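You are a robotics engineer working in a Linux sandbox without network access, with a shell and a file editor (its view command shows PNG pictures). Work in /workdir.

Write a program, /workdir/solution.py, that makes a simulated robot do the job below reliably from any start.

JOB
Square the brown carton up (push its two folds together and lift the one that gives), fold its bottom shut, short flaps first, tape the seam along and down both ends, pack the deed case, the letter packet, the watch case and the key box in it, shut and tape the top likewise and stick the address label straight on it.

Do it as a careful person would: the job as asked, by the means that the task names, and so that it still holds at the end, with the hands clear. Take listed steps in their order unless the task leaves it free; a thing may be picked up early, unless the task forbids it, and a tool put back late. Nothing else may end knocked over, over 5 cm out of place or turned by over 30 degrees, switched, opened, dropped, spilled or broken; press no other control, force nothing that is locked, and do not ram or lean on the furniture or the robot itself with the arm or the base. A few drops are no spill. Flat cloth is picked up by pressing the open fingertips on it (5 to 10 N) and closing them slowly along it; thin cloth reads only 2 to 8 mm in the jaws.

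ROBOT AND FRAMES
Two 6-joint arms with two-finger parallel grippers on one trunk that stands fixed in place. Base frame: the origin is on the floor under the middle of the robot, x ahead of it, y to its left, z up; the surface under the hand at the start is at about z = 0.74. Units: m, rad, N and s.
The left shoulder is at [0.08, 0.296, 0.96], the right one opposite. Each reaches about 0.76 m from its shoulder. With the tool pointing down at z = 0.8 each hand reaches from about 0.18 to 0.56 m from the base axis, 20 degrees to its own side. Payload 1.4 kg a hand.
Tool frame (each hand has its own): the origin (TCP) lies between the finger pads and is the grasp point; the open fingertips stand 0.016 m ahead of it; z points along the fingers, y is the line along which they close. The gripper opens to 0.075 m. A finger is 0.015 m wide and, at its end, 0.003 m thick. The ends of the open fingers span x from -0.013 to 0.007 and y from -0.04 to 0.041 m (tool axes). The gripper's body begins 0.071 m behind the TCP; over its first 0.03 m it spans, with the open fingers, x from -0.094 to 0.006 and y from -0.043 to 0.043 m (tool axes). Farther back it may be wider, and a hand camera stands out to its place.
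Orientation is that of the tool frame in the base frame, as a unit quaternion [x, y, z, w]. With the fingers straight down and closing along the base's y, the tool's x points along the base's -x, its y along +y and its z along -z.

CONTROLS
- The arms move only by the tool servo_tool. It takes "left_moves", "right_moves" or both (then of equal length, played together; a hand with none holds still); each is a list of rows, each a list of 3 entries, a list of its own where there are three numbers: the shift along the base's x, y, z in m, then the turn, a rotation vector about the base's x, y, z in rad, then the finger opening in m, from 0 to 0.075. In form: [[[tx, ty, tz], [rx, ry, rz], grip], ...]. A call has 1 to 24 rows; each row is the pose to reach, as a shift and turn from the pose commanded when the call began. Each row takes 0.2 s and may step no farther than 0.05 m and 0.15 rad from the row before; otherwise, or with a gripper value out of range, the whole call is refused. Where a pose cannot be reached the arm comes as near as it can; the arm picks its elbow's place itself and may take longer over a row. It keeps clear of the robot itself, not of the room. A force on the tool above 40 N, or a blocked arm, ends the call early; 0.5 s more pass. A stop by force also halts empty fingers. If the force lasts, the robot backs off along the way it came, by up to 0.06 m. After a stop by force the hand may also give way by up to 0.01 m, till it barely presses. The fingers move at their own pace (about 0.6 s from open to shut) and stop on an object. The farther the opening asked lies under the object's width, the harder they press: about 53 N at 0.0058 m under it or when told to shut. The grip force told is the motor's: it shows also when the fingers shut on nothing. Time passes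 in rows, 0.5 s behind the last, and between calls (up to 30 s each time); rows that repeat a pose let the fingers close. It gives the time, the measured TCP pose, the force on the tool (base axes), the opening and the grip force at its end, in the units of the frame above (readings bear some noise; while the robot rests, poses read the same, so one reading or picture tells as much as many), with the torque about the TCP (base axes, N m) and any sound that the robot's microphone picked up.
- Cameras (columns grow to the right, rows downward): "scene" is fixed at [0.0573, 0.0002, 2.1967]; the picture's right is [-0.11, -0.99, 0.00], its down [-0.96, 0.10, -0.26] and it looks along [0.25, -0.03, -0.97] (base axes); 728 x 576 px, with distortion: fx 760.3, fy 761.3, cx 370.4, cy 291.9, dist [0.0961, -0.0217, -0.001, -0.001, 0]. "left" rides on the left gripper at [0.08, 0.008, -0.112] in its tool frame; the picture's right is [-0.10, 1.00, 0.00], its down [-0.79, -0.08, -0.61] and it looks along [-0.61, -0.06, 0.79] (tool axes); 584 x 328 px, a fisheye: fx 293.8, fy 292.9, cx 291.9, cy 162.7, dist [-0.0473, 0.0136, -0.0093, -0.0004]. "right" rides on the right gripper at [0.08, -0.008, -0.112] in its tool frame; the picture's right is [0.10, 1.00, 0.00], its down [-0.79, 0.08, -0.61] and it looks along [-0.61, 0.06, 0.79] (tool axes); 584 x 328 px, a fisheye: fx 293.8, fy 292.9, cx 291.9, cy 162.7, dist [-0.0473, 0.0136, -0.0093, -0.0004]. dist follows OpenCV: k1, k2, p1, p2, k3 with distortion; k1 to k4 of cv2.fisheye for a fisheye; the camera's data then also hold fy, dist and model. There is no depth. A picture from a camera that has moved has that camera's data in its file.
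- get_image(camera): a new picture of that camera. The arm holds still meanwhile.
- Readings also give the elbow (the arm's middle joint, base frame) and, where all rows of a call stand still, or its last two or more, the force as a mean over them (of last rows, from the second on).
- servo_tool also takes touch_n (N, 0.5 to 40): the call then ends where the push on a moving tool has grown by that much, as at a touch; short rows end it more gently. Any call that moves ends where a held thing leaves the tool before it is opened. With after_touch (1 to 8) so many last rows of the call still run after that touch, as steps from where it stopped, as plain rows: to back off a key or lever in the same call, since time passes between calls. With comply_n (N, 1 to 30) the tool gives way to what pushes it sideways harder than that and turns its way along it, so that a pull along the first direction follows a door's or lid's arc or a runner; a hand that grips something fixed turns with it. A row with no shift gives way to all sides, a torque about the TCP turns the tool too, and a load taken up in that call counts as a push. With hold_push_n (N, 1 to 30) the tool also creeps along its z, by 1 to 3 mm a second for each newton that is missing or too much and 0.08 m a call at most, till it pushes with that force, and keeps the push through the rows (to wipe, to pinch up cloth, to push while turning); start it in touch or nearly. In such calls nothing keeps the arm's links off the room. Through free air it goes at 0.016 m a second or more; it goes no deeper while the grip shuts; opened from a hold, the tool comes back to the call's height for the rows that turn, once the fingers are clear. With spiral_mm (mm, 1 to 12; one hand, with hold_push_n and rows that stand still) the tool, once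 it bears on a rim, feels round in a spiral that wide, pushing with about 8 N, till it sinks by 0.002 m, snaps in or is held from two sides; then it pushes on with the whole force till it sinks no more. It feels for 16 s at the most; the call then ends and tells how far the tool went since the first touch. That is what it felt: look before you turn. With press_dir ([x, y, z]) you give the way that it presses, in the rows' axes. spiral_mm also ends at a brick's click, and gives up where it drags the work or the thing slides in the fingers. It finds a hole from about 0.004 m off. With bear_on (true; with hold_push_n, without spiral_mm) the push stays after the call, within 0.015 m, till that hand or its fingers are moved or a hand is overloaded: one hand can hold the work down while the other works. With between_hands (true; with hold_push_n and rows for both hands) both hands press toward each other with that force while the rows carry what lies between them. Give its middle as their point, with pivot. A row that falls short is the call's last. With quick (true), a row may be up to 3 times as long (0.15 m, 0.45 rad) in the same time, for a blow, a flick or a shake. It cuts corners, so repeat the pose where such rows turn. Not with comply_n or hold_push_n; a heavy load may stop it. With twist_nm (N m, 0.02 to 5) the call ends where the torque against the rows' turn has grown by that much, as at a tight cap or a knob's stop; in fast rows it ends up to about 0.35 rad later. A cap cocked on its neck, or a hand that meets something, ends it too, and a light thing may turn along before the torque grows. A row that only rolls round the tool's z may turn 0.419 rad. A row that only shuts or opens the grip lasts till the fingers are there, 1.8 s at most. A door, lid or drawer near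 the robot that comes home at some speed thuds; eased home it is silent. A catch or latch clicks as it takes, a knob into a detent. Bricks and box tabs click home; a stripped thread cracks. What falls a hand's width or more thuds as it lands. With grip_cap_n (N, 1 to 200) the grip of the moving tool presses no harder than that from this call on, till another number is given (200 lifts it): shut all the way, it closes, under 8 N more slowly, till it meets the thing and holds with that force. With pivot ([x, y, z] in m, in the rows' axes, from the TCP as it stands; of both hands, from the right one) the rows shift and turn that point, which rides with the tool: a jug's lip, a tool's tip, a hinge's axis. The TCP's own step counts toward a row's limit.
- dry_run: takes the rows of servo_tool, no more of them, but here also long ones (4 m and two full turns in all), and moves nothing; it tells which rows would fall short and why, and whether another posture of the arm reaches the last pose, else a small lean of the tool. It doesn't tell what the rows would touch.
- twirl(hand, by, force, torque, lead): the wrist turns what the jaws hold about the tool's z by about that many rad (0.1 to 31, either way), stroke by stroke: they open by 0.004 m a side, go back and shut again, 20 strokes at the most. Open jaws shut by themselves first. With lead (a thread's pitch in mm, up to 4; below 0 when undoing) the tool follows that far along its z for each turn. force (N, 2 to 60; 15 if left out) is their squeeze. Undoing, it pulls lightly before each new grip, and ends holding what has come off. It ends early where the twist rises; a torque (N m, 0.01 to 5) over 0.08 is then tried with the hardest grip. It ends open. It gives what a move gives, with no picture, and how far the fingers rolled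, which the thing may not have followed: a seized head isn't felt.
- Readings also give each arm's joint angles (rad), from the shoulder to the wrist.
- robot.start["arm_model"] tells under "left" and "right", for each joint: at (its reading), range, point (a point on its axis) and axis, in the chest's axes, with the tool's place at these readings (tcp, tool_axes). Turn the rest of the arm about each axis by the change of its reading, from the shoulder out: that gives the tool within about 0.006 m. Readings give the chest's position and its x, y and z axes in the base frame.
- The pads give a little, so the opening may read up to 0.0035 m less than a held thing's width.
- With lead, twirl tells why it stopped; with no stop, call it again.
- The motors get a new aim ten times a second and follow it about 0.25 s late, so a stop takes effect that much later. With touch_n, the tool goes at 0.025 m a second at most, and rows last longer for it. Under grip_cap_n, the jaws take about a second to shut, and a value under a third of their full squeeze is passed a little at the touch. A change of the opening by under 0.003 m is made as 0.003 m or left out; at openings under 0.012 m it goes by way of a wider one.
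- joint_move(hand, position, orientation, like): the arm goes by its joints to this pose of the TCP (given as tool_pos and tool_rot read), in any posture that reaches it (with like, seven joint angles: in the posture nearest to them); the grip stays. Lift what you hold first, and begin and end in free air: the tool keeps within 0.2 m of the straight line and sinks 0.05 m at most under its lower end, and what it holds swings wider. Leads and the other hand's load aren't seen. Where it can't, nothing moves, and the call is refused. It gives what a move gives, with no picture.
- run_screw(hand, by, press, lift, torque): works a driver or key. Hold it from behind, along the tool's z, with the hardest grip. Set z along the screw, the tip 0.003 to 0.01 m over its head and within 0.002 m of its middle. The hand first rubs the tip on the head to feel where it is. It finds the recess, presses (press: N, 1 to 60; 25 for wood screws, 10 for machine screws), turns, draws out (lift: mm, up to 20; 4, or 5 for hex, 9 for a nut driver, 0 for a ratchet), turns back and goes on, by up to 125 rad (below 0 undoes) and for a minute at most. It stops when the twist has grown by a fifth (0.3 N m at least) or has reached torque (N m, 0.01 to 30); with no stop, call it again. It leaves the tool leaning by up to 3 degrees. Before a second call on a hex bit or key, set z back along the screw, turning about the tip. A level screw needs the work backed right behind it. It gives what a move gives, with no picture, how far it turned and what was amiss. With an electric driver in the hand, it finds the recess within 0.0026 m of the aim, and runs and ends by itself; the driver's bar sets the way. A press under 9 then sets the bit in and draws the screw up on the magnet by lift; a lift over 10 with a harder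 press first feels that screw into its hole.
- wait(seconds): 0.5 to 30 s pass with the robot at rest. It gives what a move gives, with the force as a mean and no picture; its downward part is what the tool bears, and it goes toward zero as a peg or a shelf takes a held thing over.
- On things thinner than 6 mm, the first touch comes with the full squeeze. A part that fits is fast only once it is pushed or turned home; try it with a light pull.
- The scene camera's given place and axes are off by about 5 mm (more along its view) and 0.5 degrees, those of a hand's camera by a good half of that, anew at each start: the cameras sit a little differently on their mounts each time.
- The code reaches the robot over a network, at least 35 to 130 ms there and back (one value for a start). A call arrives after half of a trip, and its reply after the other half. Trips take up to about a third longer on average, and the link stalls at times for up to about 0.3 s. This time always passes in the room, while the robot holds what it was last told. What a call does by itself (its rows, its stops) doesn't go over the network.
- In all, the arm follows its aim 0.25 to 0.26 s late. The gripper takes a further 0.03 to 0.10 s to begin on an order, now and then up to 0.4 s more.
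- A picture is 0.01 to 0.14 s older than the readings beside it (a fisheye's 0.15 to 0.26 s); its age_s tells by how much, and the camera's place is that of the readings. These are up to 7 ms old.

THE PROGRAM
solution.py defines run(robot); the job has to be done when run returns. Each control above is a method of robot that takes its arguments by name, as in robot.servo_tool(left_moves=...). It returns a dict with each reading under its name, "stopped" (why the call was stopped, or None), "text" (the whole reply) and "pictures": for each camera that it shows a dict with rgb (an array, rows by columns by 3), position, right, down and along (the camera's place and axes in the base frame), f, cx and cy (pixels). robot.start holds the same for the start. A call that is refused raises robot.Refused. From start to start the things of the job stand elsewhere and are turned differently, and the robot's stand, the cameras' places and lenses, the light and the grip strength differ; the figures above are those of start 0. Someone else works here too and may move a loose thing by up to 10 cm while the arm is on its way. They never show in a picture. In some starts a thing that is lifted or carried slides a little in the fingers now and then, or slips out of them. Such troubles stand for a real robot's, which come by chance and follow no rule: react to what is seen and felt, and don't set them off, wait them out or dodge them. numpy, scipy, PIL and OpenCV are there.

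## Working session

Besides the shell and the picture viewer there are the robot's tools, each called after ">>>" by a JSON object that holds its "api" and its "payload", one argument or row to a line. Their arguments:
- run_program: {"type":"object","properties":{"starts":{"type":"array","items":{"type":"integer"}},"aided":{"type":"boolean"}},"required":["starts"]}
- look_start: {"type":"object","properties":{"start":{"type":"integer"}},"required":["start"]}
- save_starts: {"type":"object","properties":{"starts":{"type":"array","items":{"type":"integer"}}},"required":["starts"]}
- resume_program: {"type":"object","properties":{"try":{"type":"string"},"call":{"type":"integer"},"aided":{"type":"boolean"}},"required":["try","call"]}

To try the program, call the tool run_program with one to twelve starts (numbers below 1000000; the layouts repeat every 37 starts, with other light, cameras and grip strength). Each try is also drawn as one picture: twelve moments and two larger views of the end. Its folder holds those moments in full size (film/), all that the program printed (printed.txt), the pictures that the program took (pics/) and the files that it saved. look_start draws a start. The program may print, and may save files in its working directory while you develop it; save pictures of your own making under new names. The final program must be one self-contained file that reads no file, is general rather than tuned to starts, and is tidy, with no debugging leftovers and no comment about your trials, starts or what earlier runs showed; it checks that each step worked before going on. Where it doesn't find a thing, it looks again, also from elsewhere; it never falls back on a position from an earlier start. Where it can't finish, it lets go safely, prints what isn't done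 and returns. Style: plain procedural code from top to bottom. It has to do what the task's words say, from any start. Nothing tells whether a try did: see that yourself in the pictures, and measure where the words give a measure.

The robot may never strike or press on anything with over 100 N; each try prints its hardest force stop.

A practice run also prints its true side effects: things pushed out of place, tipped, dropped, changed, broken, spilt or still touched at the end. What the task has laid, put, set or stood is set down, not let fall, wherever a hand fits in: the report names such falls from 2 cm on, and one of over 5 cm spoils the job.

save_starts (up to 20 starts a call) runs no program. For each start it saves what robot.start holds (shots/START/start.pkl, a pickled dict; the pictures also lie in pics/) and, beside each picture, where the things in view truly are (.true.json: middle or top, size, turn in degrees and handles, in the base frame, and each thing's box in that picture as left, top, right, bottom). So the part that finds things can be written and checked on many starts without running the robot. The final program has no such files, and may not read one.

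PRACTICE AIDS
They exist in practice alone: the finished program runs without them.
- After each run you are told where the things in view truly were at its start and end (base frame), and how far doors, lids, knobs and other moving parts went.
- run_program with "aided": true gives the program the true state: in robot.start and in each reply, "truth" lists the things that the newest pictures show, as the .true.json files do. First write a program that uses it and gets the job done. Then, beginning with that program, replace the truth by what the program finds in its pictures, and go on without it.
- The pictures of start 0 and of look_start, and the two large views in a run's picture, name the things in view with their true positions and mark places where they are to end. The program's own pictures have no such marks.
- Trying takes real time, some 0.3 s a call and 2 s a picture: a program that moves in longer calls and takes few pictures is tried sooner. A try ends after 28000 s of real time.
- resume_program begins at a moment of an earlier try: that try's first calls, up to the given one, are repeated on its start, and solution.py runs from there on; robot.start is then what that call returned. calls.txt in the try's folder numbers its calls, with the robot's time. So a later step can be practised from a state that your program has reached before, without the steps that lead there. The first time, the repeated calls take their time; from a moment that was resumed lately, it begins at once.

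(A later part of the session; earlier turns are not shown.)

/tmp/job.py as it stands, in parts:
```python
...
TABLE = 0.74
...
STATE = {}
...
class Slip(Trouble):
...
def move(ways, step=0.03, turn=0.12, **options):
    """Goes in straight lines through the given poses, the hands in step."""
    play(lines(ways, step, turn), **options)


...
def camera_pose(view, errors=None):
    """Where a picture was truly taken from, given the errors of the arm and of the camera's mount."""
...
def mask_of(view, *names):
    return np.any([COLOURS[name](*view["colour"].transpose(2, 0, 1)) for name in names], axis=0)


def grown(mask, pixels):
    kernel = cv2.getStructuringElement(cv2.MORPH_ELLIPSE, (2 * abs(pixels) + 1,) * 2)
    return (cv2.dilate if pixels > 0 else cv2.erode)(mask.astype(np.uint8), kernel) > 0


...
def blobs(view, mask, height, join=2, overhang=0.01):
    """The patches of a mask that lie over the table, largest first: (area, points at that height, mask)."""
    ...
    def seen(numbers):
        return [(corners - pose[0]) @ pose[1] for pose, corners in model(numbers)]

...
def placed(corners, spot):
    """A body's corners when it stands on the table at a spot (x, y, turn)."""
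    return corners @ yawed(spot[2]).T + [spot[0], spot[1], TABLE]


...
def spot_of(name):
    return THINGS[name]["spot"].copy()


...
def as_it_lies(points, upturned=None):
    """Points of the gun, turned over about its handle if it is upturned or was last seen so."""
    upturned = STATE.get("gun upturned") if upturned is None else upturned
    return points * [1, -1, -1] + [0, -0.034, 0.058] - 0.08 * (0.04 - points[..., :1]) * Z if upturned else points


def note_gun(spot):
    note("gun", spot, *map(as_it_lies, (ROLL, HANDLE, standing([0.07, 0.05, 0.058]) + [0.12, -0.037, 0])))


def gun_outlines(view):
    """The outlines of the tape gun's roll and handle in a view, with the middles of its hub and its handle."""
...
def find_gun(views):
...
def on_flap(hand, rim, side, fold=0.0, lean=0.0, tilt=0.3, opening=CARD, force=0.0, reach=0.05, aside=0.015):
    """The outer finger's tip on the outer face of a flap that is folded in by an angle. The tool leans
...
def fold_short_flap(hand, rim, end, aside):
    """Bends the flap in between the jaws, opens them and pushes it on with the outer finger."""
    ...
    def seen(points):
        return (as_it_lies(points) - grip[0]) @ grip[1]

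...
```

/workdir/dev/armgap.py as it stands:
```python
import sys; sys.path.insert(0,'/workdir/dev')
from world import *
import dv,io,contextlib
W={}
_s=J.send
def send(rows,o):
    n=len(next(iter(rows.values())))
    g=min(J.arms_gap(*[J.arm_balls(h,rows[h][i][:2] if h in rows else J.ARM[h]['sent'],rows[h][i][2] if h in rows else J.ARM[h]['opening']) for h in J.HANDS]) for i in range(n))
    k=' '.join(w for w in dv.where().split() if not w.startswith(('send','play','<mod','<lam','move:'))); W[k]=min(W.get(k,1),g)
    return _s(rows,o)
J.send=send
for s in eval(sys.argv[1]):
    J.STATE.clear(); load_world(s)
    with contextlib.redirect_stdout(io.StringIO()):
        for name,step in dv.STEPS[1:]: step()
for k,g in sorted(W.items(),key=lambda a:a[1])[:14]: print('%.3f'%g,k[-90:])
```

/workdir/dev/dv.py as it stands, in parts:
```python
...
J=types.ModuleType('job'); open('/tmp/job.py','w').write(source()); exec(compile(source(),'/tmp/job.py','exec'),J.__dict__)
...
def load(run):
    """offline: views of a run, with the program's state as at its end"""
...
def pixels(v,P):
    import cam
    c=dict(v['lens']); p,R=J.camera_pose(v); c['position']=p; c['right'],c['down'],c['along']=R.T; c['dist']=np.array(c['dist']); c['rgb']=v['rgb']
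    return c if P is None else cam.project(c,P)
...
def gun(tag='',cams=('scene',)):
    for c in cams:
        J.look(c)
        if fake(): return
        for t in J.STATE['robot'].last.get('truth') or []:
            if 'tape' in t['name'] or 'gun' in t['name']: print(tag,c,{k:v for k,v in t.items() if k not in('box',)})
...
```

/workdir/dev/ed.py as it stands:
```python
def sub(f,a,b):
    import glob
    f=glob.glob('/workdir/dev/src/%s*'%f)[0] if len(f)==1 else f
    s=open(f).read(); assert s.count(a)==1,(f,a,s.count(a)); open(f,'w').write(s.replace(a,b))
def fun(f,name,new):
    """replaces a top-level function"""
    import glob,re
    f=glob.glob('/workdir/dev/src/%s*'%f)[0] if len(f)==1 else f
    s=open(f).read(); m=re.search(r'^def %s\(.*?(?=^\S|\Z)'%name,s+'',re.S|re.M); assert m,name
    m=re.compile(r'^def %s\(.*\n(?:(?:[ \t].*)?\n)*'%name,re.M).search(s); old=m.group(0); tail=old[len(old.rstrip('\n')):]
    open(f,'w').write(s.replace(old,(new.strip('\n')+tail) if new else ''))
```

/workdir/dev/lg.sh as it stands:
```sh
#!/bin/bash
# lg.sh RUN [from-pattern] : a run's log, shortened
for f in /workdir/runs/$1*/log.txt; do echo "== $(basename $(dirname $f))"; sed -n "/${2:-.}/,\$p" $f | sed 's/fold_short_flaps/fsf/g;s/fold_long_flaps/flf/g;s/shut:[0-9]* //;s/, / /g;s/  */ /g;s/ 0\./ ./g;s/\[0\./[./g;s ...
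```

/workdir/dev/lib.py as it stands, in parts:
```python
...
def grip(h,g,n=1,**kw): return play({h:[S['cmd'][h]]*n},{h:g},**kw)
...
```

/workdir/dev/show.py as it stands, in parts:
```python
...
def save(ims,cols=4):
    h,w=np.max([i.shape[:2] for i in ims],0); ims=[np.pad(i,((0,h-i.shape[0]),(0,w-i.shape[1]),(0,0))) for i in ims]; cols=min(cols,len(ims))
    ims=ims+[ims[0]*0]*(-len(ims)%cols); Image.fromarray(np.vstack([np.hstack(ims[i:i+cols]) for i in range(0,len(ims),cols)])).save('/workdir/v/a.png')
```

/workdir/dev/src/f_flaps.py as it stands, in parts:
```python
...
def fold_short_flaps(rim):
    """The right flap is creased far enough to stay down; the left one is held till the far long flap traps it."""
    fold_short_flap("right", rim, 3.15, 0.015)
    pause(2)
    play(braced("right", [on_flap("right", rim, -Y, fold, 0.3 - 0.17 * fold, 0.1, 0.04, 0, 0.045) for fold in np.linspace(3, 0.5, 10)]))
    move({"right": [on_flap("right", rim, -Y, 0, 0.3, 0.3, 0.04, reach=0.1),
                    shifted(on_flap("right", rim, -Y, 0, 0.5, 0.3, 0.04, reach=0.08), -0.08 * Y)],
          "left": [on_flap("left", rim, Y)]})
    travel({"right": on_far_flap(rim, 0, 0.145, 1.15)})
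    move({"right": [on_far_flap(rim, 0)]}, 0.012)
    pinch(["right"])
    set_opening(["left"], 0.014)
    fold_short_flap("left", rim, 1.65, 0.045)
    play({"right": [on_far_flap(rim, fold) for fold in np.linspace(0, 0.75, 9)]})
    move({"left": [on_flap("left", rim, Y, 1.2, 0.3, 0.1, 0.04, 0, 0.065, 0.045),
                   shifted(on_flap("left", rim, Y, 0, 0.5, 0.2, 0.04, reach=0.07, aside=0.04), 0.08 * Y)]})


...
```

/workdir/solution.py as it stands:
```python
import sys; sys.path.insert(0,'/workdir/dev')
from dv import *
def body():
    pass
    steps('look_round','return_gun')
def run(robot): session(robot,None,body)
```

```bash
cd /workdir && python - <<'E'
import sys; sys.path.insert(0,'dev')
from ed import *
sub('f','''    fold_short_flap("right", rim, 3.15, 0.015)
''','''    move({"left": [on_flap("left", rim, Y, -fold, fold) for fold in (0.1, 0.2)]}, 0.015)
    fold_short_flap("right", rim, 3.15, 0.015)
''')
E
python dev/armgap.py '[1]' | head -4; dev/lg.sh 134_start111 '# tape2' 150 | head -40; cat dev/src/d_things.py | sed -n 170,385p
```

```text
0.044 tape_seam:1668 tape_once:1659 lay_strip:1526
0.044 tape_seam:1671 tape_once:1659 lay_strip:1526
0.046 square_up:1371 slide_flat:1129 drag:1118
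0.050 square_up:1371 slide_flat:1129 drag:1117 travel:383
== 134_start111
# tape2 t721
 carton t721 91 [ .405 .004 -.02 ] 1.00 [ .481 .619 6.92 12.76 ] true None fb 90 lt 100 rt 90 ft 89 bt 90
 find gun scene None err False
 find gun scene [ .557 -.459 -1.637] .60 err None
 find gun right [ .59 -.456 -1.33 ] .63 err (array([ 31. -10.]) 17)
 !! t734 tape_once the gun has been moved tape_once:1654 take_gun:1436 expect:933
 carton t736 92 [ .406 .004 -.02 ] 1.00 [ .487 .602 7.04 12.525] true None lt 100 rt 90 ft 89 bt 90
 find gun scene [ .559 -.459 -1.618] .55 err (array([ -. -13.]) 0)
 find gun right [ .59 -.457 -1.34 ] .63 err (array([ 31. -11.]) 16)
 !! t738 tape_once the gun has been moved tape_once:1654 take_gun:1436 expect:933
 carton t741 92 [ .406 .004 -.019] 1.00 [ .489 .599 7.12 12.376] true None lt 100 rt 90 ft 89 bt 90
 find gun scene [ .559 -.46 -1.615] .61 err (array([ . -14.]) 0)
 find gun right [ .551 -.469 -1.636] .70 err (array([ -8. -23.]) -1)
 grip (array([ .198 -.034 . -.001]) np.float64(0.9386629910406616) 1451)
 roll (-.148 -.052) err 2 2 3 true x [.5 .8 -5.5] False
 roll (-.135 -.052) err 5 1 3 true x [-1.3 -8.4 -3.7] True
 roll (-.135 -.014) err 4 0 3 true x [-.2 -7.0 -6.1] True
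 grip (array([ .199 -.033 -.001 -. ]) np.float64(0.9459269662921348) 1424)
 roll (-.103 .012) err -5 -3 -3 true x [.1 -.6 4.8] True
 roll (-.012 .012) err 1 2 1 true x [-.5 -2.0 6.0] True
 roll (0.105 .012) err 2 4 2 true x [-.9 -1.4 5.0] True
 NOTE t787 heard: snap
 carton t800 90 [ .405 .003 -.01 ] .99 [ .487 .572 5.974 200. ] true None lt 100 bt 90
 share right tape 1.00
 share scene tape 1.00
 carton t803 90 [ .405 .003 -.01 ] .99 [ .479 .576 5.861 200. ] true None lt 100 rt 90 ft 90 bt 90
 carton t808 90 [ .405 .004 -.005] .99 [ .54 .499 6.077 200. ] true None lt 100 rt 90 ft 90 bt 90
 carton t816 90 [.454 .001 .778] .94 [ .751 .696 5.525 200. ] true None lt 100 rt 90 ft 90 bt 90
 carton t825 90 [ .455 -. .779] .93 [ .611 .546 6.351 200. ] true None lt 100 rt 90 ft 90 bt 90
 carton t835 90 [.457 .005 2.37 ] .93 [ .698 .697 6.987 200. ] true None lt 100 rt 90 ft 90 bt 90
 carton t844 90 [.457 .004 2.373] .99 [ .577 .571 6.592 200. ] true None lt 100 rt 90 ft 90 bt 90
 carton t853 90 [.405 .001 3.163] .99 [ .453 .654 6.08 200. ] true None lt 100 rt 90 ft 90 bt 90
 carton t853 90 [.405 .001 3.163] .99 [ .456 .641 6.09 200. ] true None lt 100 rt 90 ft 90 bt 90
 carton t857 90 [.405 .001 3.167] .99 [ .533 .522 6.582 200. ] true None lt 100 rt 90 ft 90 bt 90
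 carton t860 91 [.405 .002 3.153] 1.00 [ .46 1.117 6.721 20.148] true None lt 100 rt 90 ft 90 bt 90
 find gun scene None err False
 find gun scene [ .556 -.466 -1.635] .60 err None
 find gun right [ .589 -.463 -1.329] .65 err (array([ 31. -11.]) 17)
 !! t871 tape_once the gun has been moved tape_once:1654 take_gun:1436 expect:933
        fits.append((share - 0.2 * (np.ptp(body[:, 2]) != size_of(name)[2]), spot, body))
    share, spot, body = max(fits, key=lambda fit: fit[0])
    STATE["fit"] = share
    if share < (0.42 if name == "letter packet" else 0.6):
        return False
    note(name, spot, body)
    STATE["size", name] = np.ptp(body, axis=0)
    return True


def size_of(name):
    """Length, width and height of one of the goods as it was last seen to rest."""
    return STATE.get(("size", name), GOODS[name][0])


def as_it_lies(points, upturned=None):
    """Points of the gun, turned over about its handle if it is upturned or was last seen so."""
    upturned = STATE.get("gun upturned") if upturned is None else upturned
    return points * [1, -1, -1] + [0, -0.034, 0.058] - 0.08 * (0.04 - points[..., :1]) * Z if upturned else points


def note_gun(spot):
    note("gun", spot, *map(as_it_lies, (ROLL, HANDLE, standing([0.07, 0.05, 0.058]) + [0.12, -0.037, 0])))


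def gun_outlines(view):
    """The outlines of the tape gun's roll and handle in a view, with the middles of its hub and its handle."""
    red, tape = grown(mask_of(view, "red"), -1), mask_of(view, "tape")
    for _, hub, disc in blobs(view, red, TABLE + 0.055, join=1):
        if tape[grown(disc, 7) & ~grown(disc, 4)].mean() < 0.25:
            continue
        hub = hub.mean(0)
        for _, grip, patch in blobs(view, red & near(view, view["rays"], hub, 0.21), TABLE + 0.045, join=1, overhang=0.2):
            if 0.08 < np.linalg.norm(hub - grip.mean(0)) < 0.17:
                roll = grown(tape, -1) & near(view, view["rays"], hub - 0.022 * Z, 0.07)
                redness, blueness, light = cv2.split(view["colour"])
                behind = (redness < 0.45) & (blueness > -0.25) & (light > -0.7)
                return [(view, outline(view, grown(roll, 1), behind, 0.38, -blueness)),
                        (view, outline(view, grown(patch, 1), behind, 0.58, redness))], hub, grip.mean(0)
    return None


def find_gun(views):
    found = [seen for seen in map(gun_outlines, views) if seen and min(len(rays) for _, rays in seen[0]) > 15]
    if not found:
        return False
    outlines, (_, hub, grip), fits = [one for seen in found for one in seen[0]], found[0], []
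    for upturned, skew in ((False, -0.195), (True, 0.33)):
        bodies = [as_it_lies(body, upturned) for body in (ROLL, HANDLE)]
        turn = np.arctan2(hub[1] - grip[1], hub[0] - grip[0]) + skew
        start = np.r_[(hub - yawed(turn) @ (bodies[0].mean(0) - 0.02 * upturned * Y))[:2], turn]
        spot, share = fit_on_table(outlines, bodies * len(found), [start], (0.02, 0.02, 0.2))
        fits.append((share - 0.05 * (upturned != STATE.get("gun upturned", False)), upturned, spot))
    share, upturned, spot = max(fits)
    STATE["fit"] = share
    if share > 0.5:
        STATE["gun upturned"] = upturned
        note_gun(spot)
    return share > 0.5


def label_outline(view):
    pale = (view["colour"][..., 2] > 0.15) & (view["colour"][..., 0] > 0.1) & (abs(view["colour"][..., 1]) < 0.17)
    dark = mask_of(view, "dark")
    for _, points, patch in blobs(view, pale & grown(grown(pale, -1), 2), TABLE + FEEDER[2], join=2):
        spot, length, width = rectangle_round(points)
        whole = cv2.fillConvexPoly(np.zeros(patch.shape, np.uint8), cv2.convexHull(cv2.findNonZero(patch.astype(np.uint8))), 1) > 0
        if abs(length - 0.114) < 0.02 and abs(width - 0.076) < 0.015 and dark[grown(whole, 5) & ~grown(whole, 2)].mean() > 0.25:
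            light = np.where(grown(whole, -1), 9, np.exp(view["colour"][..., 2]))
            level = (np.percentile(np.exp(view["colour"][patch, 2]), 75) + np.where(grown(dark, 3), np.median(light[dark]), 1)) / 2
            return (view, outline(view, whole, ~whole, level, np.minimum(light, 2 * level))), spot
    return None


def find_label(views):
    found = [seen for seen in map(label_outline, views) if seen]
    if not found:
        return False
    body = standing([*LABEL, 0.0002]) + FEEDER * Z
    spot, share = fit_on_table([seen for seen, _ in found], [body] * len(found), [found[0][1]], (0.02, 0.02, 0.2))
    STATE["fit"] = share
    if share > 0.6:
        note("feeder", spot, standing(FEEDER) + 0.026 * X, body)
    return share > 0.6


def find(name, views):
    return find_good(name, views) if name in GOODS else {"gun": find_gun, "feeder": find_label}[name](views)


def locate(name, free=HANDS):
    """Looks for a thing from above, then with the free hands out of the way, then through their cameras."""
    if find(name, [look("scene")]):
        return
    park(free)
    if find(name, [look("scene")]):
        return
    places = [(x, y * SIDE[hand]) for hand in free for x, y in ((0.3, 0.5), (0.45, 0.55), (0.65, 0.4), (0.65, 0.15), (0.35, 0.25))]
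    if name in THINGS:
        places = [placed(-0.05 * X * (name == "gun"), spot_of(name))[:2]] + sorted(places, key=lambda place: -place[1] * spot_of(name)[1])
    for x, y in places:
        hand, target = HANDS[int(y < 0)], np.array([x, y, TABLE])
        view = hand in free and look_from(hand, [(out, y, 1.07) for out in (0.8 * x, 0.4, 0.33)], target, raised=0.05)
        if view and find(name, [view]):
            return
    raise Trouble("the %s is not to be found" % name)


def expect(hand, name):
    """Has a close look at a thing, notes it anew and makes sure that it has not been moved."""
    pause()
    before = spot_of(name)
    if not find(name, [look(hand)]) and not find(name, [look("scene")]):
        raise Trouble("the %s is gone" % name)
    spot = THINGS[name]["spot"]
    spot[2] = before[2] + wrap(spot[2] - before[2], 2 * np.pi if name == "gun" else np.pi)
    if apart(spot, before) > 0.025:
        raise Trouble("the %s has been moved" % name)


def find_table(view):
    ground = on_level(view, view["rays"][grown(mask_of(view, "table"), -3)], TABLE)
    STATE["table edges"] = np.percentile(ground[within_table(ground) > 0, :2], [0.2, 99.8], axis=0) + [[-0.008], [0.008]]


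def find_poster(view):
    """Notes the board with the instructions, which leans back from its foot."""
    behind = on_level(view, view["rays"], TABLE)[..., 0] > 0.5
    for area, points, _ in blobs(view, grown(mask_of(view, "white"), -1) & behind, TABLE, join=1)[:1]:
        if area > 0.03:
            ys = np.linspace(*np.percentile(points[:, 1], [0.5, 99.5]), 40)
            xs = np.array([points[abs(points[:, 1] - y) < 0.006, 0].min(initial=2) for y in ys])
            slope, x = siegelslopes(xs, ys)
            y = np.percentile(ys[abs(xs - x - slope * ys) < 0.008], [0, 100]).mean()
            foot = np.array([x + slope * y, y, -np.arctan(slope)])
            axes = yawed(foot[2]) @ rot(0.6 * Y)
            board = placed(0 * Z, foot) + axes @ [0.025, 0, 0.15], axes, np.array([0.03, 0.23, 0.17])
            THINGS["poster"] = {"spot": foot, "boxes": [board]}


def mount_by_fingers(views):
    """How far a hand's camera sits off its given place, by where the open fingertips show in all its views."""
    corners = np.array([[0.0048, -0.0387, 0.016], [0.0048, 0.0387, 0.016]])
    light = np.max([view["colour"][..., 2] for view in views], axis=0)
    tool, (place, axes) = views[0]["tool"], views[0]["given"]
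    eye, rays = (place - tool[0]) @ tool[1], views[0]["rays"] @ (axes.T @ tool[1])
    points, seen = eye + rays * (TIP[2] - eye[2]) / np.maximum(rays[..., 2:], 0.01), []
    for corner in corners:
        window = (abs(points - corner) < 0.018).all(-1)
        finger = points[window & (light < np.percentile(light[window], 60) - 0.3)]
        if len(finger) < 20:
            raise Trouble("the fingers do not show")
        seen.append(finger[finger[:, 0] > finger[:, 0].max() - 0.0012].mean(0))
    return corners.mean(0) - eye - (np.mean(seen, axis=0) - eye) * np.ptp(corners[:, 1]) / (seen[1] - seen[0])[1]


def calibrate():
    """Learns the errors of the joints' readings and of the cameras' mounts from views of the flat carton."""
    set_opening(HANDS, OPEN)
    park()
    find_lying_carton(look("scene"))
    views = []
    for hand in HANDS:
        s = SIDE[hand]
        for eye, twist in (((0.3, 0.3, 1.05), 0), ((0.45, 0.25, 1.0), 1.2), ((0.5, 0.08, 1.0), 1.5), ((0.36, 0.02, 1.0), 0),
                           ((0.24, 0.05, 0.98), -1.3), ((0.3, 0.2, 1.12), -1.3), ((0.22, 0.25, 0.98), 0)):
            middle = placed(np.array([0, -0.08, 0]), THINGS["carton"]["spot"])
            eye = np.array(eye) * [1, s, 1]
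            views.append(look_from(hand, [eye, eye + 0.04 * Z, eye + [-0.04, 0.04 * s, 0.04]], middle, twist=twist * s))
        park([hand])
    views.append(look("scene"))
    outlines = [(view, flat_outline(view)[1]) for view in views if view]
    outlines = [(view, rays) for view, rays in outlines if len(rays) > 50]
    bodies = [FLAT] * len(outlines)
    parts = {"scene": slice(3, 9), "left": slice(9, 24), "right": slice(24, 39)}
    arm_spread = [0.011, 0.009, 0.009, 0.02, 0.03, 0.011] + [0.002] * 3 + [0.0007] * 3 + [0.004] * 3
    spread = [0.05, 0.05, 0.1] + [0.005] * 3 + [0.007] * 3 + arm_spread * 2
    start = np.r_[THINGS["carton"]["spot"], np.zeros(36)]
    for hand in HANDS:
        own = [view for view in views if view and view["camera"] == hand]
        if len(own) < 5:
            raise Trouble("there is no room to view the carton")
        start[parts[hand]][9:12] = mount_by_fingers(own)

    def model(numbers):
        return [(camera_pose(view, numbers[parts[view["camera"]]]), placed(body, numbers))
                for (view, _), body in zip(outlines, bodies)]

    numbers = fit_outlines(outlines, model, start, spread)[0]
    sides = []
    for view, rays in outlines:
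        place, axes = camera_pose(view, numbers[parts[view["camera"]]])
        ways = rays @ axes.T
        ground = place + ways * (TABLE + 0.006 - place[2]) / np.minimum(ways[:, 2:], -1e-3)
        x, y, _ = ((ground - placed(np.zeros(3), numbers)) @ yawed(numbers[2])).T
        sides += [((view, rays[side & (abs(x) > 0.06)]), body) for side, body in ((y > -0.03, FLAT_LEFT), (y < -0.13, FLAT_RIGHT))]
    outlines, bodies = zip(*[side for side in sides if len(side[0][1]) > 5])
    numbers, misses, _ = fit_outlines(outlines, model, start, spread)
    good = [view["camera"] for (view, _), miss in zip(outlines, misses) if (abs(miss) < 1.5).mean() > 0.7]
    if min(good.count(hand) for hand in HANDS) < 9:
        raise Trouble("the views of the carton do not agree")
    STATE["scene mount"] = numbers[parts["scene"]]
    for hand in HANDS:
        ARM[hand].update(zip(("offset", "shift", "mount"), np.split(numbers[parts[hand]], [6, 9])))
        ARM[hand]["aim"] = true_pose(hand)
    note("carton", numbers[:3], FLAT)


def survey():
    park()
    view = look("scene")
    find_table(view)
    find_poster(view)
    find_lying_carton(view)
    for name in [name for name in (*GOODS, "gun", "feeder") if not find(name, [view])]:
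        locate(name)
```

```bash
cd /workdir && python dev/vs.py 134_start111 720 | cut -c1-600 | head -5; cat dev/vs.py | cut -c1-200
```

```text
90s:721 91s:721 92s:726 93r:733 94s:735 95s:735 96r:738 97s:740 98s:740 99r:743 100r:755 101r:763 102s:799 103r:802 104s:802 105s:802 106s:807 107s:816 108s:825 109s:835 110s:844 111s:852 112s:852 113s:857 114s:860 115s:860 116s:864 117r:871 118s:873 119s:873 120r:876 121s:878 122s:878 123r:882 124s:884 125s:884 126r:887 127r:898 128r:906 129s:942 130r:945 131s:945 132s:946 133s:946 134l:953 135l:954 136s:954 137l:972 138s:972 139s:1010 140s:1010 141s:1011 142s:1012 143r:1017 144s:1032
"""vs.py RUN idx,idx,.. cols scale [crop] : views of a harness run; without idx lists them"""
import sys,glob,pickle
from PIL import Image,ImageDraw
a=sys.argv[1:]; V=pickle.load(open(glob.glob('/workdir/runs/%s*/views.pkl'%a[0])[0],'rb'))[0]
if len(a)<3: print(' '.join('%d%s:%d'%(i,v['camera'][0],v['t']) for i,v in enumerate(V) if v['t']>=float((a+[0])[1]))); sys.exit()
ims=[]
for i in map(int,a[1].split(',')):
    im=Image.fromarray(V[i]['rgb'])
    if len(a)>4 and (V[i]['camera']=='scene')==(len(a)==5): im=im.crop(tuple(map(int,a[4].split(','))))
    w=int(float(a[3])*584); im=im.resize((w,w*im.size[1]//im.size[0]),Image.LANCZOS); ImageDraw.Draw(im).text((3,3),'%d t%d'%(i,V[i]['t']),fill=(255,255,0)); ims.append(im)
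c=int(a[2]); h=max(i.size[1] for i in ims); W=Image.new('RGB',(w*c,h*-(-len(ims)//c)))
for i,im in enumerate(ims): W.paste(im,(i%c*w,i//c*h))
W.save('/workdir/v/a.png')
```

```bash
cd /workdir && cat > dev/gunfit.py <<'E'
import sys; sys.path.insert(0,'/workdir/dev')
from dv import *
import cv2
from PIL import Image
V=load(sys.argv[1]); ims=[]
for i in map(int,sys.argv[2].split(',')):
    v=V[i]; im=v['rgb'].copy(); J.STATE['gun upturned']=False
    ok=J.find_gun([v]); print(i,ok,J.STATE['gun upturned'],J.spot_of('gun'),J.STATE['fit'])
    s=J.gun_outlines(v); k=3 if v['camera']=='scene' else 1
    im=cv2.resize(im,None,fx=k,fy=k,interpolation=cv2.INTER_CUBIC)
    place,axes=J.camera_pose(v)
    if s:
        for _,rays in s[0]:
            for p in pixels(v,place+rays@axes.T): cv2.circle(im,tuple(int(a) for a in (p+.5)*k),1,(0,0,255),-1)
    for b in (J.ROLL,J.HANDLE):
        P=(pixels(v,J.placed(J.as_it_lies(b),J.spot_of('gun')))+.5)*k; cv2.polylines(im,[cv2.convexHull(P.astype(np.int32))],True,(0,255,0))
    if k>1: c=P.mean(0).astype(int); im=im[max(0,c[1]-164):c[1]+164,c[0]-292:c[0]+292]
    ims.append(cv2.resize(im,(584,328)))
Image.fromarray(np.hstack(ims)).save('/workdir/v/a.png')
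E
python dev/gunfit.py 134_start111 92,93
```

```text
Traceback (most recent call last):
  File "/workdir/dev/gunfit.py", line 7, in <module>
    v=V[i]; im=v['rgb'].copy(); J.STATE['gun upturned']=False
      ~^^^
IndexError: tuple index out of range
```

View /workdir/v/a.png

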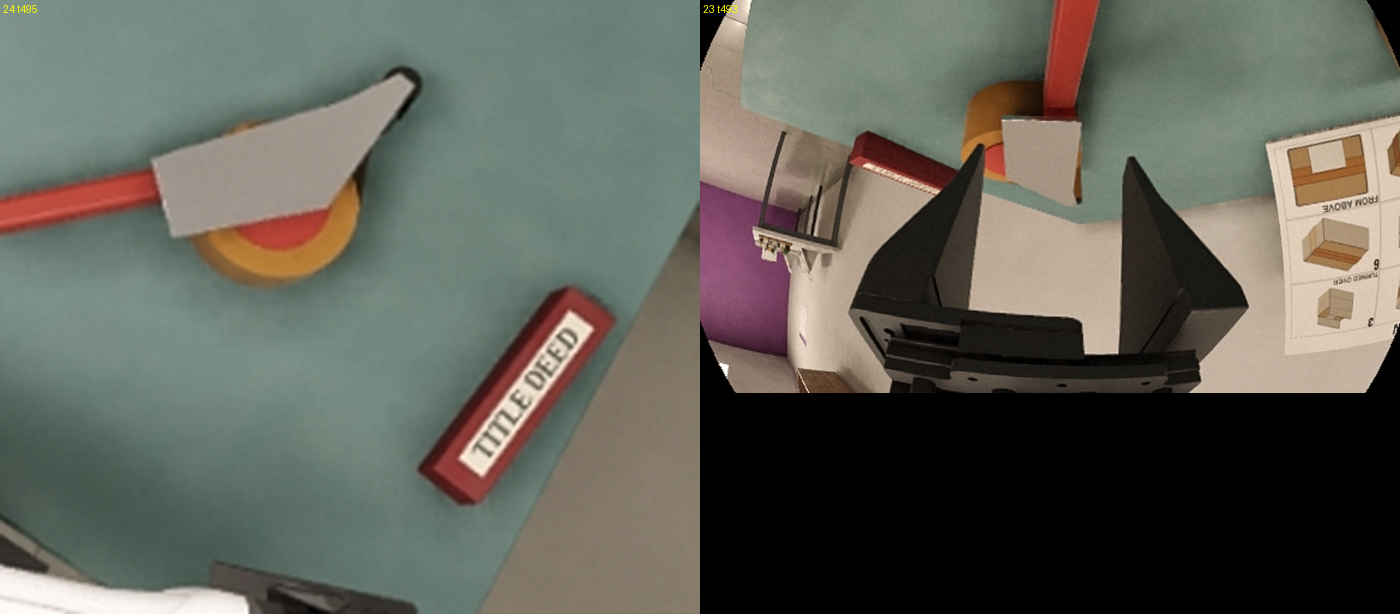

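```bash
cd /workdir && sed -n 76,84p dev/dv.py | cut -c1-200; sed -i 's/V=load(sys.argv\[1\])/V=load(sys.argv[1])[0]/' dev/gunfit.py && python dev/gunfit.py 134_start111 92,93
```

```text
    V,L,a,b,c=pickle.load(open(d+'/views.pkl','rb'))
    for k in [k for k in J.STATE if k[0]=='rays']: del J.STATE[k]
    J.STATE.update(a); J.ARM.update(b); J.THINGS.clear(); J.THINGS.update(c)
    for v in V:
        if v['camera']!='scene': J.STATE['reply']={v['camera']+'_joint angles':np.insert(v['joints'],2,0)}
        v.update(J.view_of(v['camera'],dict(v['lens'],rgb=v['rgb'])))
    return V,L
def pixels(v,P):
    import cam
92 True False [ 0.557 -0.459 -1.637] 0.6037735849056604
93 True True [ 0.59  -0.456 -1.33 ] 0.6301075268817203
```

View /workdir/v/a.png

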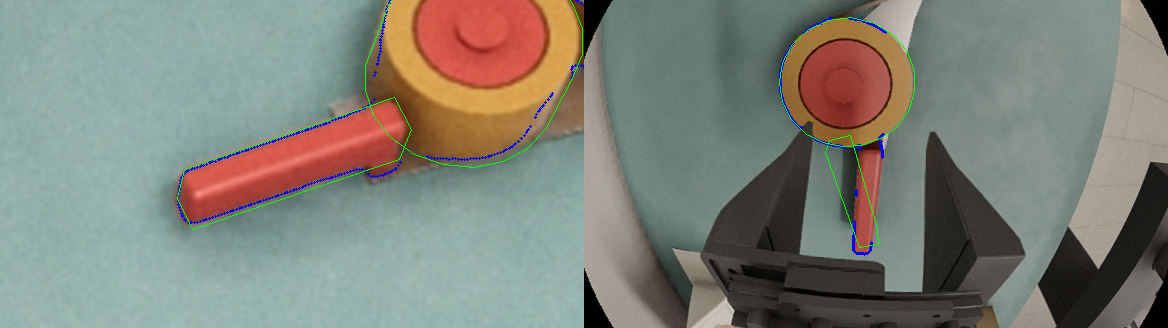

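```bash
cd /workdir && python - <<'E'
import sys; sys.path.insert(0,'dev')
from ed import *
sub('d','''with the middles of its hub and its handle."""''','''with the middles of its hub and its handle, and
    whether most of the hub is hidden, as it is on an upturned gun."""''')
sub('d','for _, hub, disc in blobs(view, red, TABLE + 0.055, join=1):','for area, hub, disc in blobs(view, red, TABLE + 0.055, join=1):')
sub('d','0.58, redness))], hub, grip.mean(0)','0.58, redness))], hub, grip.mean(0), area < 0.0016')
sub('d','''    outlines, (_, hub, grip), fits = [one for seen in found for one in seen[0]], found[0], []
    for upturned, skew in ((False, -0.195), (True, 0.33)):''','''    outlines, (_, hub, grip, hidden), fits = [one for seen in found for one in seen[0]], found[0], []
    for upturned, skew in ((False, -0.195), (True, 0.33))[:1 + hidden]:''')
sub('d','''    if share > 0.5:
        STATE["gun upturned"] = upturned
        note_gun(spot)
    return share > 0.5''','''    if share < (0.5 if hidden else 0.4):
        return False
    STATE["gun upturned"] = upturned
    note_gun(spot)
    return True''')
E
grep -n "gun_outlines" dev/src/*.py
cat > /tmp/t.py <<'E'
import sys; sys.path.insert(0,'/workdir/dev')
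from dv import *
for run in ('134_start111','133','132'):
    V=load(run)[0]; o=[]
    for i,v in enumerate(V):
        if i%3 and run[2]=='4': continue
        red, tape = J.grown(J.mask_of(v, "red"), -1), J.mask_of(v, "tape")
        if J.gun_outlines(v):
            for a,hub,disc in J.blobs(v, red, J.TABLE + 0.055, join=1):
                if tape[J.grown(disc, 7) & ~J.grown(disc, 4)].mean() >= 0.25: o.append('%d%s:%.1f'%(i,v['camera'][0],a*1000)); break
    print(run,*o)
E
python /tmp/t.py; dev/lg.sh 134_start113 '# pack' 170 | sed -n 1,32p;  cat dev/src/h_goods.py
```

```text
dev/src/d_things.py:195:def gun_outlines(view):
dev/src/d_things.py:214:    found = [seen for seen in map(gun_outlines, views) if seen and min(len(rays) for _, rays in seen[0]) > 15]
134_start111 0s:3.6 9r:0.1 18s:3.6 21r:0.8 24s:3.5 42s:3.4 48s:3.2 51s:3.2 57s:0.2 63s:0.3 69s:0.1 72s:3.5 81s:3.6 84s:3.5 87s:3.6 93r:3.0 96r:2.9 99r:2.8 105s:1.1 108s:3.5 117r:3.0 120r:3.0 123r:3.0 126r:3.0 132s:1.2 138s:1.2 141s:3.6 144s:3.6
133 0s:3.5 1r:2.3 3s:3.5 4s:3.5 5s:3.5 6r:1.7 11s:3.5 12s:3.5 13s:3.5 14s:3.5 15s:3.5 17s:3.5 18s:3.4 19s:3.5
132 0s:3.4 1s:3.4 2s:3.4 3s:3.4 4r:3.2 6r:0.2 7r:0.2 8s:3.4 10s:3.4 12s:4.0 18s:0.6 20s:0.6 24s:0.6 25r:0.8
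== 134_start113
# pack t504
 find deed case scene [ .576 -.467 -1.561] .98 err (array([ 5. -2.]) 0)
 carton t504 90 [ .4 -.003 .016] .98 [ .54 .5 6.55 200. ] true ([.396 -.001 .748] 90.0) lb 90 rb 93 lt -1
 take deed case r [ .576 -.467 -1.561] [ . .2 -.007 . .2 ] room .017 
 find deed case right [ .569 -.474 -1.546] 1.00 err (array([-2. -9.]) 0)
 carton t529 90 [ .4 -.003 .014] .97 [ .521 .527 6.703 200. ] true ([.396 -.001 .748] 90.0) lb 90 fb 90 bb 90 lt -1
 find letter packet scene [ .456 .279 -.413] .97 err (array([ 2. -5.]) 0)
 carton t543 90 [ .4 -.003 .015] .92 [ .563 .641 8.083 200. ] true None rb 90 fb 90 bb 90 lt -1
 take letter packet l [ .456 .279 -.413] [. .2 .016 . . ] room .019 
 find letter packet left [ .464 .284 -.407] .69 err (array([10. .]) 1)
 carton t563 90 [ .4 -.002 .01 ] .93 [ .453 .623 6.099 200. ] true ([.396 -.001 .748] 90.0) rb 90 fb 90 bb 90
 find watch case scene [.386 .452 .448] 1.00 err (array([ 2. -6.]) 1)
 carton t576 90 [ .4 -.003 .01 ] .90 [ .393 .538 4.843 200. ] true None rb 90 bb 90 lt -1
 take watch case l [.386 .452 .448] [. .2 .021 . . ] room .019 
 find watch case left [.397 .461 .445] .81 err (array([13. 3.]) 0)
 carton t595 90 [ .4 -.002 .01 ] .95 [ .442 .64 5.802 200. ] true ([.396 -.001 .748] 90.0) rb 90 fb 90 bb 90
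 find key box scene [.331 .318 .692] 1.00 err (array([ 3. -5.]) 1)
 carton t608 90 [ .4 -.003 .011] .91 [ .399 .535 4.872 200. ] true None lb 90 rb 90 bb 90 lt -1
 take key box l [.331 .318 .692] [. .2 .021 . . ] room .019 
 find key box left [.338 .327 .697] .82 err (array([10. 4.]) 1)
 !! t623 pack_one the key box is not between the fingers pack_one:1880 take_good:1746
 WARN {('l' 'key box'): (-.018 0 1)} run:6 body:5 pack:1891 withdraw:425 set_opening:302
 WARN {('l' 'key box'): (-.004 0 7)} run:6 body:5 pack:1891 withdraw:428
 find key box scene [.386 .263 .62 ] 1.00 err (array([ 3. -4.]) 0)
 carton t628 90 [ .4 -.002 .014] .94 [ .514 .534 6.38 200. ] true None rb 90 fb 90 bb 90
 take key box l [.386 .263 .62 ] [. .2 .021 . . ] room .019 
 find key box left [.392 .27 .62 ] .81 err (array([9. 3.]) 1)
 carton t644 90 [ .4 -.002 .012] .97 [ .462 .594 5.956 200. ] true ([.396 -.001 .748] 90.0) rb 90 fb 90 bb 90
# top t658
 carton t658 90 [ .401 -.003 .012] .91 [ .404 .533 4.894 200. ] true ([.397 -.001 .748] 90.0) lb 90 bb 90 lt -1
 carton t663 90 [ .401 -.003 .01 ] .95 [ .359 1.193 4.847 200. ] true ([.397 -.001 .748] 90.0) lb 90 rb 90 lt -1


# ---------------------------------------------------------------- handling the goods
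# A grip is (turned about, tilt along the thing, shift along it, twist, lean across it).
# The thing turns and leans to suit the jaws as they shut.

# Where the goods go: how far from the seam, how far to the left at least (the right short flap swings deep
# into the carton), and how high over the table.
BERTHS = {"deed case": (0.036, 0.029, 0.008), "letter packet": (-0.03, -0.006, 0.008),
          "watch case": (-0.03, -0.001, 0.032), "key box": (0.036, -0.001, 0.044)}


def on_good(name, spot, grip, above=0.0):
    """The tool's pose on one of the goods."""
    turn, tilt, shift, twist, lean = grip
    point = placed((size_of(name)[2] - 0.017 + 0.012 * abs(lean) + above) * Z, spot) + yawed(spot[2] + turn) @ X * shift
    return tip_pose(point, yawed(spot[2] + turn + twist) @ rot(lean * X) @ rot(-tilt * Y) @ DOWN)


def plain(grip, lean=0.0):
    return (*grip[:3], 0.0, lean)


def opening_for(name, grip):
    return min(OPEN, size_of(name)[1] + 0.02 + 0.03 * abs(grip[3]) + 0.02 * abs(grip[4]))


def balls_of(name, spot):
    """Centres and radii of balls that fill a loose thing at a spot."""
    if name == "gun":
        return placed(GUN_BALLS[:, :3], spot), GUN_BALLS[:, 3]
    length, width, height = size_of(name)
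    thin = min(width, height)
    points = [(x * (length - thin), y * (width - thin), thin / 2) for x in np.linspace(-0.5, 0.5, 4) for y in (-0.5, 0.5)]
    return placed(np.array(points), spot), np.full(8, thin / 2)


def carry_good(hand, name, grip):
    """Tells the arm what it holds."""
    pose, (centres, radii) = on_good(name, np.zeros(3), plain(grip)), balls_of(name, np.zeros(3))
    ARM[hand]["held balls"] = np.column_stack([(centres - pose[0]) @ pose[1], radii])
    ARM[hand]["good"] = name, THINGS.pop(name)["spot"], grip


def packing_poses(hand, name, carton, grip):
    """From beside the open carton over its flaps and down to a good's place in it."""
    s, turn, (across, _, floor) = SIDE[hand], wrap(carton[2], np.pi), BERTHS[name]

    def at(x, y, above, lean):
        place = placed(np.array([x, y + s * (grip[2] - 0.022), 0]), [*carton[:2], turn])
        return on_good(name, [*place[:2], turn - s * np.pi / 2 - grip[0]], plain(grip, s * lean), above)

    lean, beside = 0.12 * np.sign(across), s * (0.2 + size_of(name)[0] / 2)
    return [at(0, beside + s * 0.04, 0.1, 0), at(0, beside, 0.205, 0.3), at(0, -0.006, 0.205, 0.3), at(across / 3, -0.006, 0.13, 0.1),
            at(across, -0.003, floor + 0.04, lean), at(across, 0, floor + 0.003, lean)]


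def picking_poses(name, spot, grip):
    """From where the hand's camera sees one of the goods whole, down to the grip."""
    place, axes, _ = pose = on_good(name, spot, grip)
    return [shifted(pose, axes @ [0.03, 0, -0.08] + 0.025 * Z), shifted(pose, 0.03 * (Z - axes @ Z)), pose]


def take_good(hand, name, grip):
    park([other_hand(hand)])
    set_opening([hand], OPEN)
    travel({hand: picking_poses(name, spot_of(name), grip)[0]})
    expect(hand, name)
    poses, width = picking_poses(name, spot_of(name), grip), size_of(name)[1]
    move({hand: poses[1:2]}, 0.02, jaws={hand: opening_for(name, grip)})
    move({hand: poses[2:]}, 0.015)
    set_opening([hand], 0, grip_cap_n=20)
    if opening_of(hand) > width + 0.003:
        pause(1.5)
    if abs(opening_of(hand) - width) > 0.005:
        raise Trouble("the %s is not between the fingers" % name)
    carry_good(hand, name, grip)
    move({hand: poses[1:2]}, 0.02)


def put_good(hand, name, poses, play_in_jaws=0.01):
    """Takes one of the goods down through some poses, lets go and comes back up."""
    move({hand: poses[:-1]}, 0.015)
    move({hand: poses[-1:]}, 0.008)
    set_opening([hand], min(OPEN, size_of(name)[1] + play_in_jaws), grip_cap_n=200)
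    carry_nothing(hand)
    move({hand: poses[::-1]}, 0.015)


def put_on_table(hand, name, spot, grip):
    poses = [shifted(pose, 0.001 * Z) for pose in picking_poses(name, spot, grip)[1:]]
    travel({hand: poses[0]}, 0.7)
    put_good(hand, name, poses, 0.012 + 0.05 * abs(grip[4]))
    note(name, spot, standing(size_of(name)))


def lay_goods_down():
    """Puts goods that are in the hands back where they were taken from."""
    for hand in HANDS:
        if ARM[hand]["good"]:
            put_on_table(hand, *ARM[hand]["good"])


def picking_room(name, spot, hand, grip):
    """How well a grip suits: the room that it leaves, less something for being askew."""
    poses = picking_poses(name, spot, grip)
    if joints_for(hand, shifted(poses[-1], 0.015 * yawed(heading_of(hand, spot)) @ X)) is None:
        return -1.0
    free = room(hand, poses, opening_for(name, grip), [name])
    return min(0.02, free) - np.abs(grip) @ [0, 0.003, 0.02, 0.015, 0.012]


def packing_choice(name, spot, skews=(0, 0.2, -0.2)):
    """The room, the hand and the grip of the best way from a spot into the carton."""
    choices = [(hand, (turn, 0.2, s * max(0, BERTHS[name][1] + 0.022 * s), twist, lean))
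               for hand, s in SIDE.items() for turn, twist, lean in itertools.product((0, np.pi), skews, skews)]
    return max((picking_room(name, spot, *choice), *choice) for choice in choices)


def clearance(name, spot, boxes):
    return min(box_gap(*balls_of(name, spot), box) for box in boxes)


def boxes_but(*names):
    return [box for name, thing in THINGS.items() if name not in names for box in thing["boxes"]]


def free_spots(name):
    """Spots, nearest first, where one of the goods would be out of the way and in reach for packing."""
    start, boxes = spot_of(name), boxes_but(name) + STATE["kept free"] + gun_areas(STATE["gun's stand"])
    spots = np.array(list(itertools.product(np.arange(0.24, 0.58, 0.025), np.arange(-0.75, 0.76, 0.025),
                                            start[2] + np.arange(-4, 5) * np.pi / 8)))
    spots = sorted(spots[within_table(spots) > 0.04], key=lambda spot: apart(spot, start))
    for gap, spot in itertools.product((0.03, 0.016), spots):
        if (within_table(balls_of(name, spot)[0]).min() > 0.015 and clearance(name, spot, boxes) > gap
                and packing_choice(name, spot, [0])[0] > gap / 2):
            yield spot


def lies_flat(name):
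    return size_of(name)[2] == GOODS[name][0][2]


def draw_near(name):
    """Draws one of the goods toward the nearer arm and turns it to point that way. Tells whether there was a way."""
    spot = spot_of(name)
    hand = HANDS[int(spot[1] < 0)]
    heading = heading_of(hand, spot)
    off = wrap(spot[2] - heading, np.pi)
    spot[2], point = heading + off, size_of(name)[2] * Z
    strokes = itertools.product((0.1, 0.06, 0.03, 0.015), (1, 0.7, 0.4, 0), (0, 0.5, -0.5, 1, -1))
    for length, share, aside in sorted(strokes, key=lambda stroke: -stroke[0] * np.cos(stroke[2]) - 0.07 * stroke[1] * abs(off)):
        end = spot - length * yawed(heading + aside) @ X - share * off * Z
        if clearance(name, end, boxes_but(name)) < 0.012:
            continue
        for tilt, roll in itertools.product((0.2, 0.45, 0.6, GRIPPY), [0] if share else [0, 1.3, -1.3, 1.9, -1.9]):
            way = dragging(hand, spot, end, point, tilt, roll)
            if room(hand, way, 0.015, [name]) > 0.005:
                park([other_hand(hand)])
                drag({hand: way}, 0 if roll else 0.015)
                return True
    return False


def best_grips(name):
    """The best ways (room, hand, grip) to take one of the goods where it is."""
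    shift = 0.5 * size_of(name)[0] - 0.02
    grips = itertools.product((0, np.pi), (-0.25, 0, 0.2, 0.45, 0.7, 0.85, 1.0), (0, shift, -shift),
                              (0, 0.2, -0.2, 0.4, -0.4), (0, 0.25, -0.25))
    choices = sorted((picking_room(name, spot_of(name), hand, grip), hand, grip) for grip in grips for hand in HANDS)[::-1]
    return [choice for choice in choices[:20] if choice[0] > choices[0][0] - 0.004]


def put_aside(name, least_room=0.005):
    """Carries one of the goods to a free spot and leaves it lying flat there. Tells whether there was a way."""
    lay_goods_down()
    for strokes in range(4):
        locate(name)
        choices = best_grips(name)
        if choices[0][0] > 0.007 or strokes == 3 or not draw_near(name):
            break
    for end in free_spots(name) if choices[0][0] > least_room else []:
        for (_, hand, grip), lean in itertools.product(choices, [0] if lies_flat(name) else [0.8, -0.8]):
            if picking_room(name, end, hand, plain(grip, lean)) > 0.008 - 0.01 * abs(lean):
                take_good(hand, name, grip)
                put_on_table(hand, name, end, plain(grip, lean))
                STATE["size", name] = GOODS[name][0]
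                return True
    return False


def in_carton(name):
    """Whether one of the goods shows through the carton's opening."""
    return share_of(look("scene"), GOODS[name][1], *top_of(ONE_END_SHUT), (0.075, 0.115)) > 0.004


def pack_one(name):
    lay_goods_down()
    if name not in THINGS:
        park()
        if in_carton(name):
            return
    locate(name)
    if (packing_choice(name, spot_of(name))[0] < 0.005 or not lies_flat(name)) and put_aside(name, -0.012):
        locate(name)
    locate_carton(tube(ONE_END_SHUT))
    freedom, hand, grip = packing_choice(name, spot_of(name))
    if freedom < -0.005 or not lies_flat(name):
        raise Trouble("the %s cannot be taken as it lies" % name)
    take_good(hand, name, grip)
    poses = packing_poses(hand, name, spot_of("carton"), grip)
    travel({hand: poses[0]}, 0.7)
    expect_carton()
    move({hand: poses[1:3]})
    put_good(hand, name, poses[2:])


def pack():
    STATE["kept free"] = []
    for name in BERTHS:
        persist(pack_one, name, tries=7)
```

```bash
cd /workdir && dev/lg.sh 134_start114 '# label' 170 | head -24; cat dev/src/i_label.py; python dev/vs.py 134_start114 990
```

```text
== 134_start114
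# label t997
 label (0 .5 -1) [. . .] .052 .044
 carton t997 90 [.407 .002 3.125] .99 [ .527 .914 6.958 200. ] true None lt 100 rt 90 ft 90 bt 90
 find feeder scene [.575 .284 .013] .99 err (array([-15. 4.]) 1)
 find feeder left None err False
 find feeder scene None err False
 !! t1004 <lambda> the feeder is gone take_label:1949 expect:929
 find feeder scene None err False
 find feeder scene [.575 .284 .012] .99 err (array([-15. 4.]) 1)
 find feeder left [.575 .291 .02 ] .82 err (array([-15. 11.]) 1)
 carton t1042 90 [.406 .002 3.13 ] .98 [ .477 .606 5.718 200. ] true None lt 100 rt 90 ft 90 bt 90
 carton t1084 90 [.407 .001 3.119] .99 [ .575 .829 6.726 200. ] true None
 share scene white 1.00
# return_gun t1085
 carton t1085 90 [.406 .002 3.121] .98 [ .579 .91 7.04 200. ] true None
 find gun scene [ .386 -.519 1.004] .73 err (array([-1. 11.]) 2)
 find gun right [ .383 -.523 .997] .53 err (array([-4. 7.]) 1)
 find gun scene [ .498 -.33 .139] .70 err (array([-5. 11.]) 3)
# END t1110


# ---------------------------------------------------------------- the label

def on_label(spot, height, grip, back=0.0, dip=0.0):
    """The tool's pose round the label's free end; grip is (swung to the side, tilted down, side of the camera)."""
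    swing, tilt, side = grip
    axes = yawed(spot[2] + swing) @ rot([0, tilt + dip, 0]) @ axes_from(X, side * Y)
    point = placed(np.array([0.016 - LABEL[0] / 2, -0.022 * np.sin(swing), height]), spot)
    return tip_pose(point - back * axes[:, 2], axes)


def label_spot(carton):
    """Where the label belongs: lengthwise on the far long flap."""
    turn = wrap(carton[2], np.pi)
    return np.array([*placed(0.036 * X, [*carton[:2], turn])[:2], turn - np.pi / 2])


def label_poses(grip, carton):
    """The left hand's poses at the feeder and over the carton."""
    feeder, height = spot_of("feeder"), FEEDER[2] + 0.004
    taking = [on_label(feeder, height + up, grip, back, dip)
              for up, back, dip in ((0, 0.05, 0), (0, 0, 0), (0.008, 0, 0), (0.03, 0, -0.1), (0.06, 0, -0.2), (0.12, 0, -0.25))]
    laying = [on_label(label_spot(carton), BOTH_ENDS_SHUT + up, grip, 0, -0.05) for up in (0.08, 0.008, 0.013)]
    return taking, laying


def pressing(along, force=0.0, above=0.0):
    """The right fingertips side by side on the label."""
    middle, axes = top_of(BOTH_ENDS_SHUT)
    tool = rot(0.3 * rotvec(axes)) @ axes_from(0.6 * Y - 0.8 * Z, -Y)
    return tip_pose(middle + axes @ [0.036, along, above + 0.002], tool, -force * Z)


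def label_choice():
    """The left hand's grip on the label, and the carton's spot, that leave most room."""
    def score(choice):
        (taking, laying), carton = label_poses(*choice), box_round(tube(BOTH_ENDS_SHUT), choice[1])
        free = min(box_gap(*arm_balls("left", pose, 0.03), carton) for pose in taking)
        return min(0.02, free, room("left", taking + laying, 0.03, ["feeder", "carton"])) - 0.03 * apart(choice[1], work)

    work = STATE["work spot"]
    grips = [(swing, tilt, side) for tilt in (0.4, 0.5) for swing in (0, 0.4, -0.4) for side in (-1, 1)]
    return max(itertools.product(grips, [work + [0, y, turn] for y in (0, -0.05, -0.1) for turn in (0, 0.7)]), key=score)


def label_in_hand():
    pause()
    view, tool = look("left"), true_pose("left")
    return mask_of(view, "white")[near(view, view["rays"], tool[0] + tool[1] @ [0, 0, 0.05], 0.03)].mean() > 0.03


def take_label(grip):
    locate("feeder")
    eyes = [placed(np.array([back, 0, 0.22]), spot_of("feeder")) for back in (-0.17, -0.22, -0.27, -0.12)]
    set_opening(["left"], OPEN)
    if look_from("left", eyes, placed(FEEDER * Z - 0.02 * X, spot_of("feeder"))):
        expect("left", "feeder")
    taking, laying = label_poses(grip, spot_of("carton"))
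    set_opening(["left"], 0.03)
    travel({"left": taking[0]})
    move({"left": taking[1:2]}, 0.01)
    set_opening(["left"], 0)
    move({"left": taking[2:]}, 0.005)
    travel({"left": laying[0]}, 0.6)
    if not label_in_hand():
        raise Trouble("the label is not between the fingers")


def stick_label():
    grip, stand = label_choice()
    persist(turn_to, stand + round(spot_of("carton")[2] / np.pi) * np.pi * Z, BOTH_ENDS_SHUT)
    persist(take_label, grip)
    locate_carton(tube(BOTH_ENDS_SHUT), free=["right"])
    _, laying = label_poses(grip, spot_of("carton"))
    set_opening(["right"], 0.045)
    travel({"right": pressing(-0.1, 0, 0.06)})
    move({"left": laying[:2]}, 0.005)
    move({"right": [pressing(-0.03, 0, 0.01)]}, 0.015)
    move({"right": [pressing(-0.03), pressing(-0.03, 6)]}, 0.004)
    move({"left": laying[2:]}, 0.002, jaws={"left": 0.01})
    back = -unit(laying[2][1] @ Z * [1, 1, 0])
    move({"left": [shifted(laying[2], 0.03 * back)]}, 0.004)
    move({"left": [shifted(laying[2], 0.06 * back + 0.06 * Z)]})
    park(["left"])
    move({"right": [pressing(along, force, above) for along in (-0.03, -0.01, 0.01, 0.03, 0.048, -0.048)
                    for force, above in ((0, 0.006), (0, 0), (6, 0), (12, 0), (12, 0), (0, 0), (0, 0.006))]}, 0.01)
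    move({"right": [pressing(-0.1, 0, 0.08)]})
    park()
    locate_carton(tube(BOTH_ENDS_SHUT))
    middle, axes = top_of(BOTH_ENDS_SHUT)
    if share_of(look("scene"), "white", middle + 0.036 * axes @ X, axes, (0.025, 0.04)) < 0.35:
        raise Trouble("the label does not lie on the carton")
117r:995 118s:995 119s:996 120s:996 121l:1002 122l:1004 123s:1004 124s:1009 125s:1014 126l:1019 127l:1021 128l:1041 129s:1041 130s:1083 131s:1083 132s:1085 133s:1086 134r:1092 135s:1106
```

```bash
cd /workdir && python dev/vs.py 134_start114 122,127 2 1
```

```text
(no output)
```

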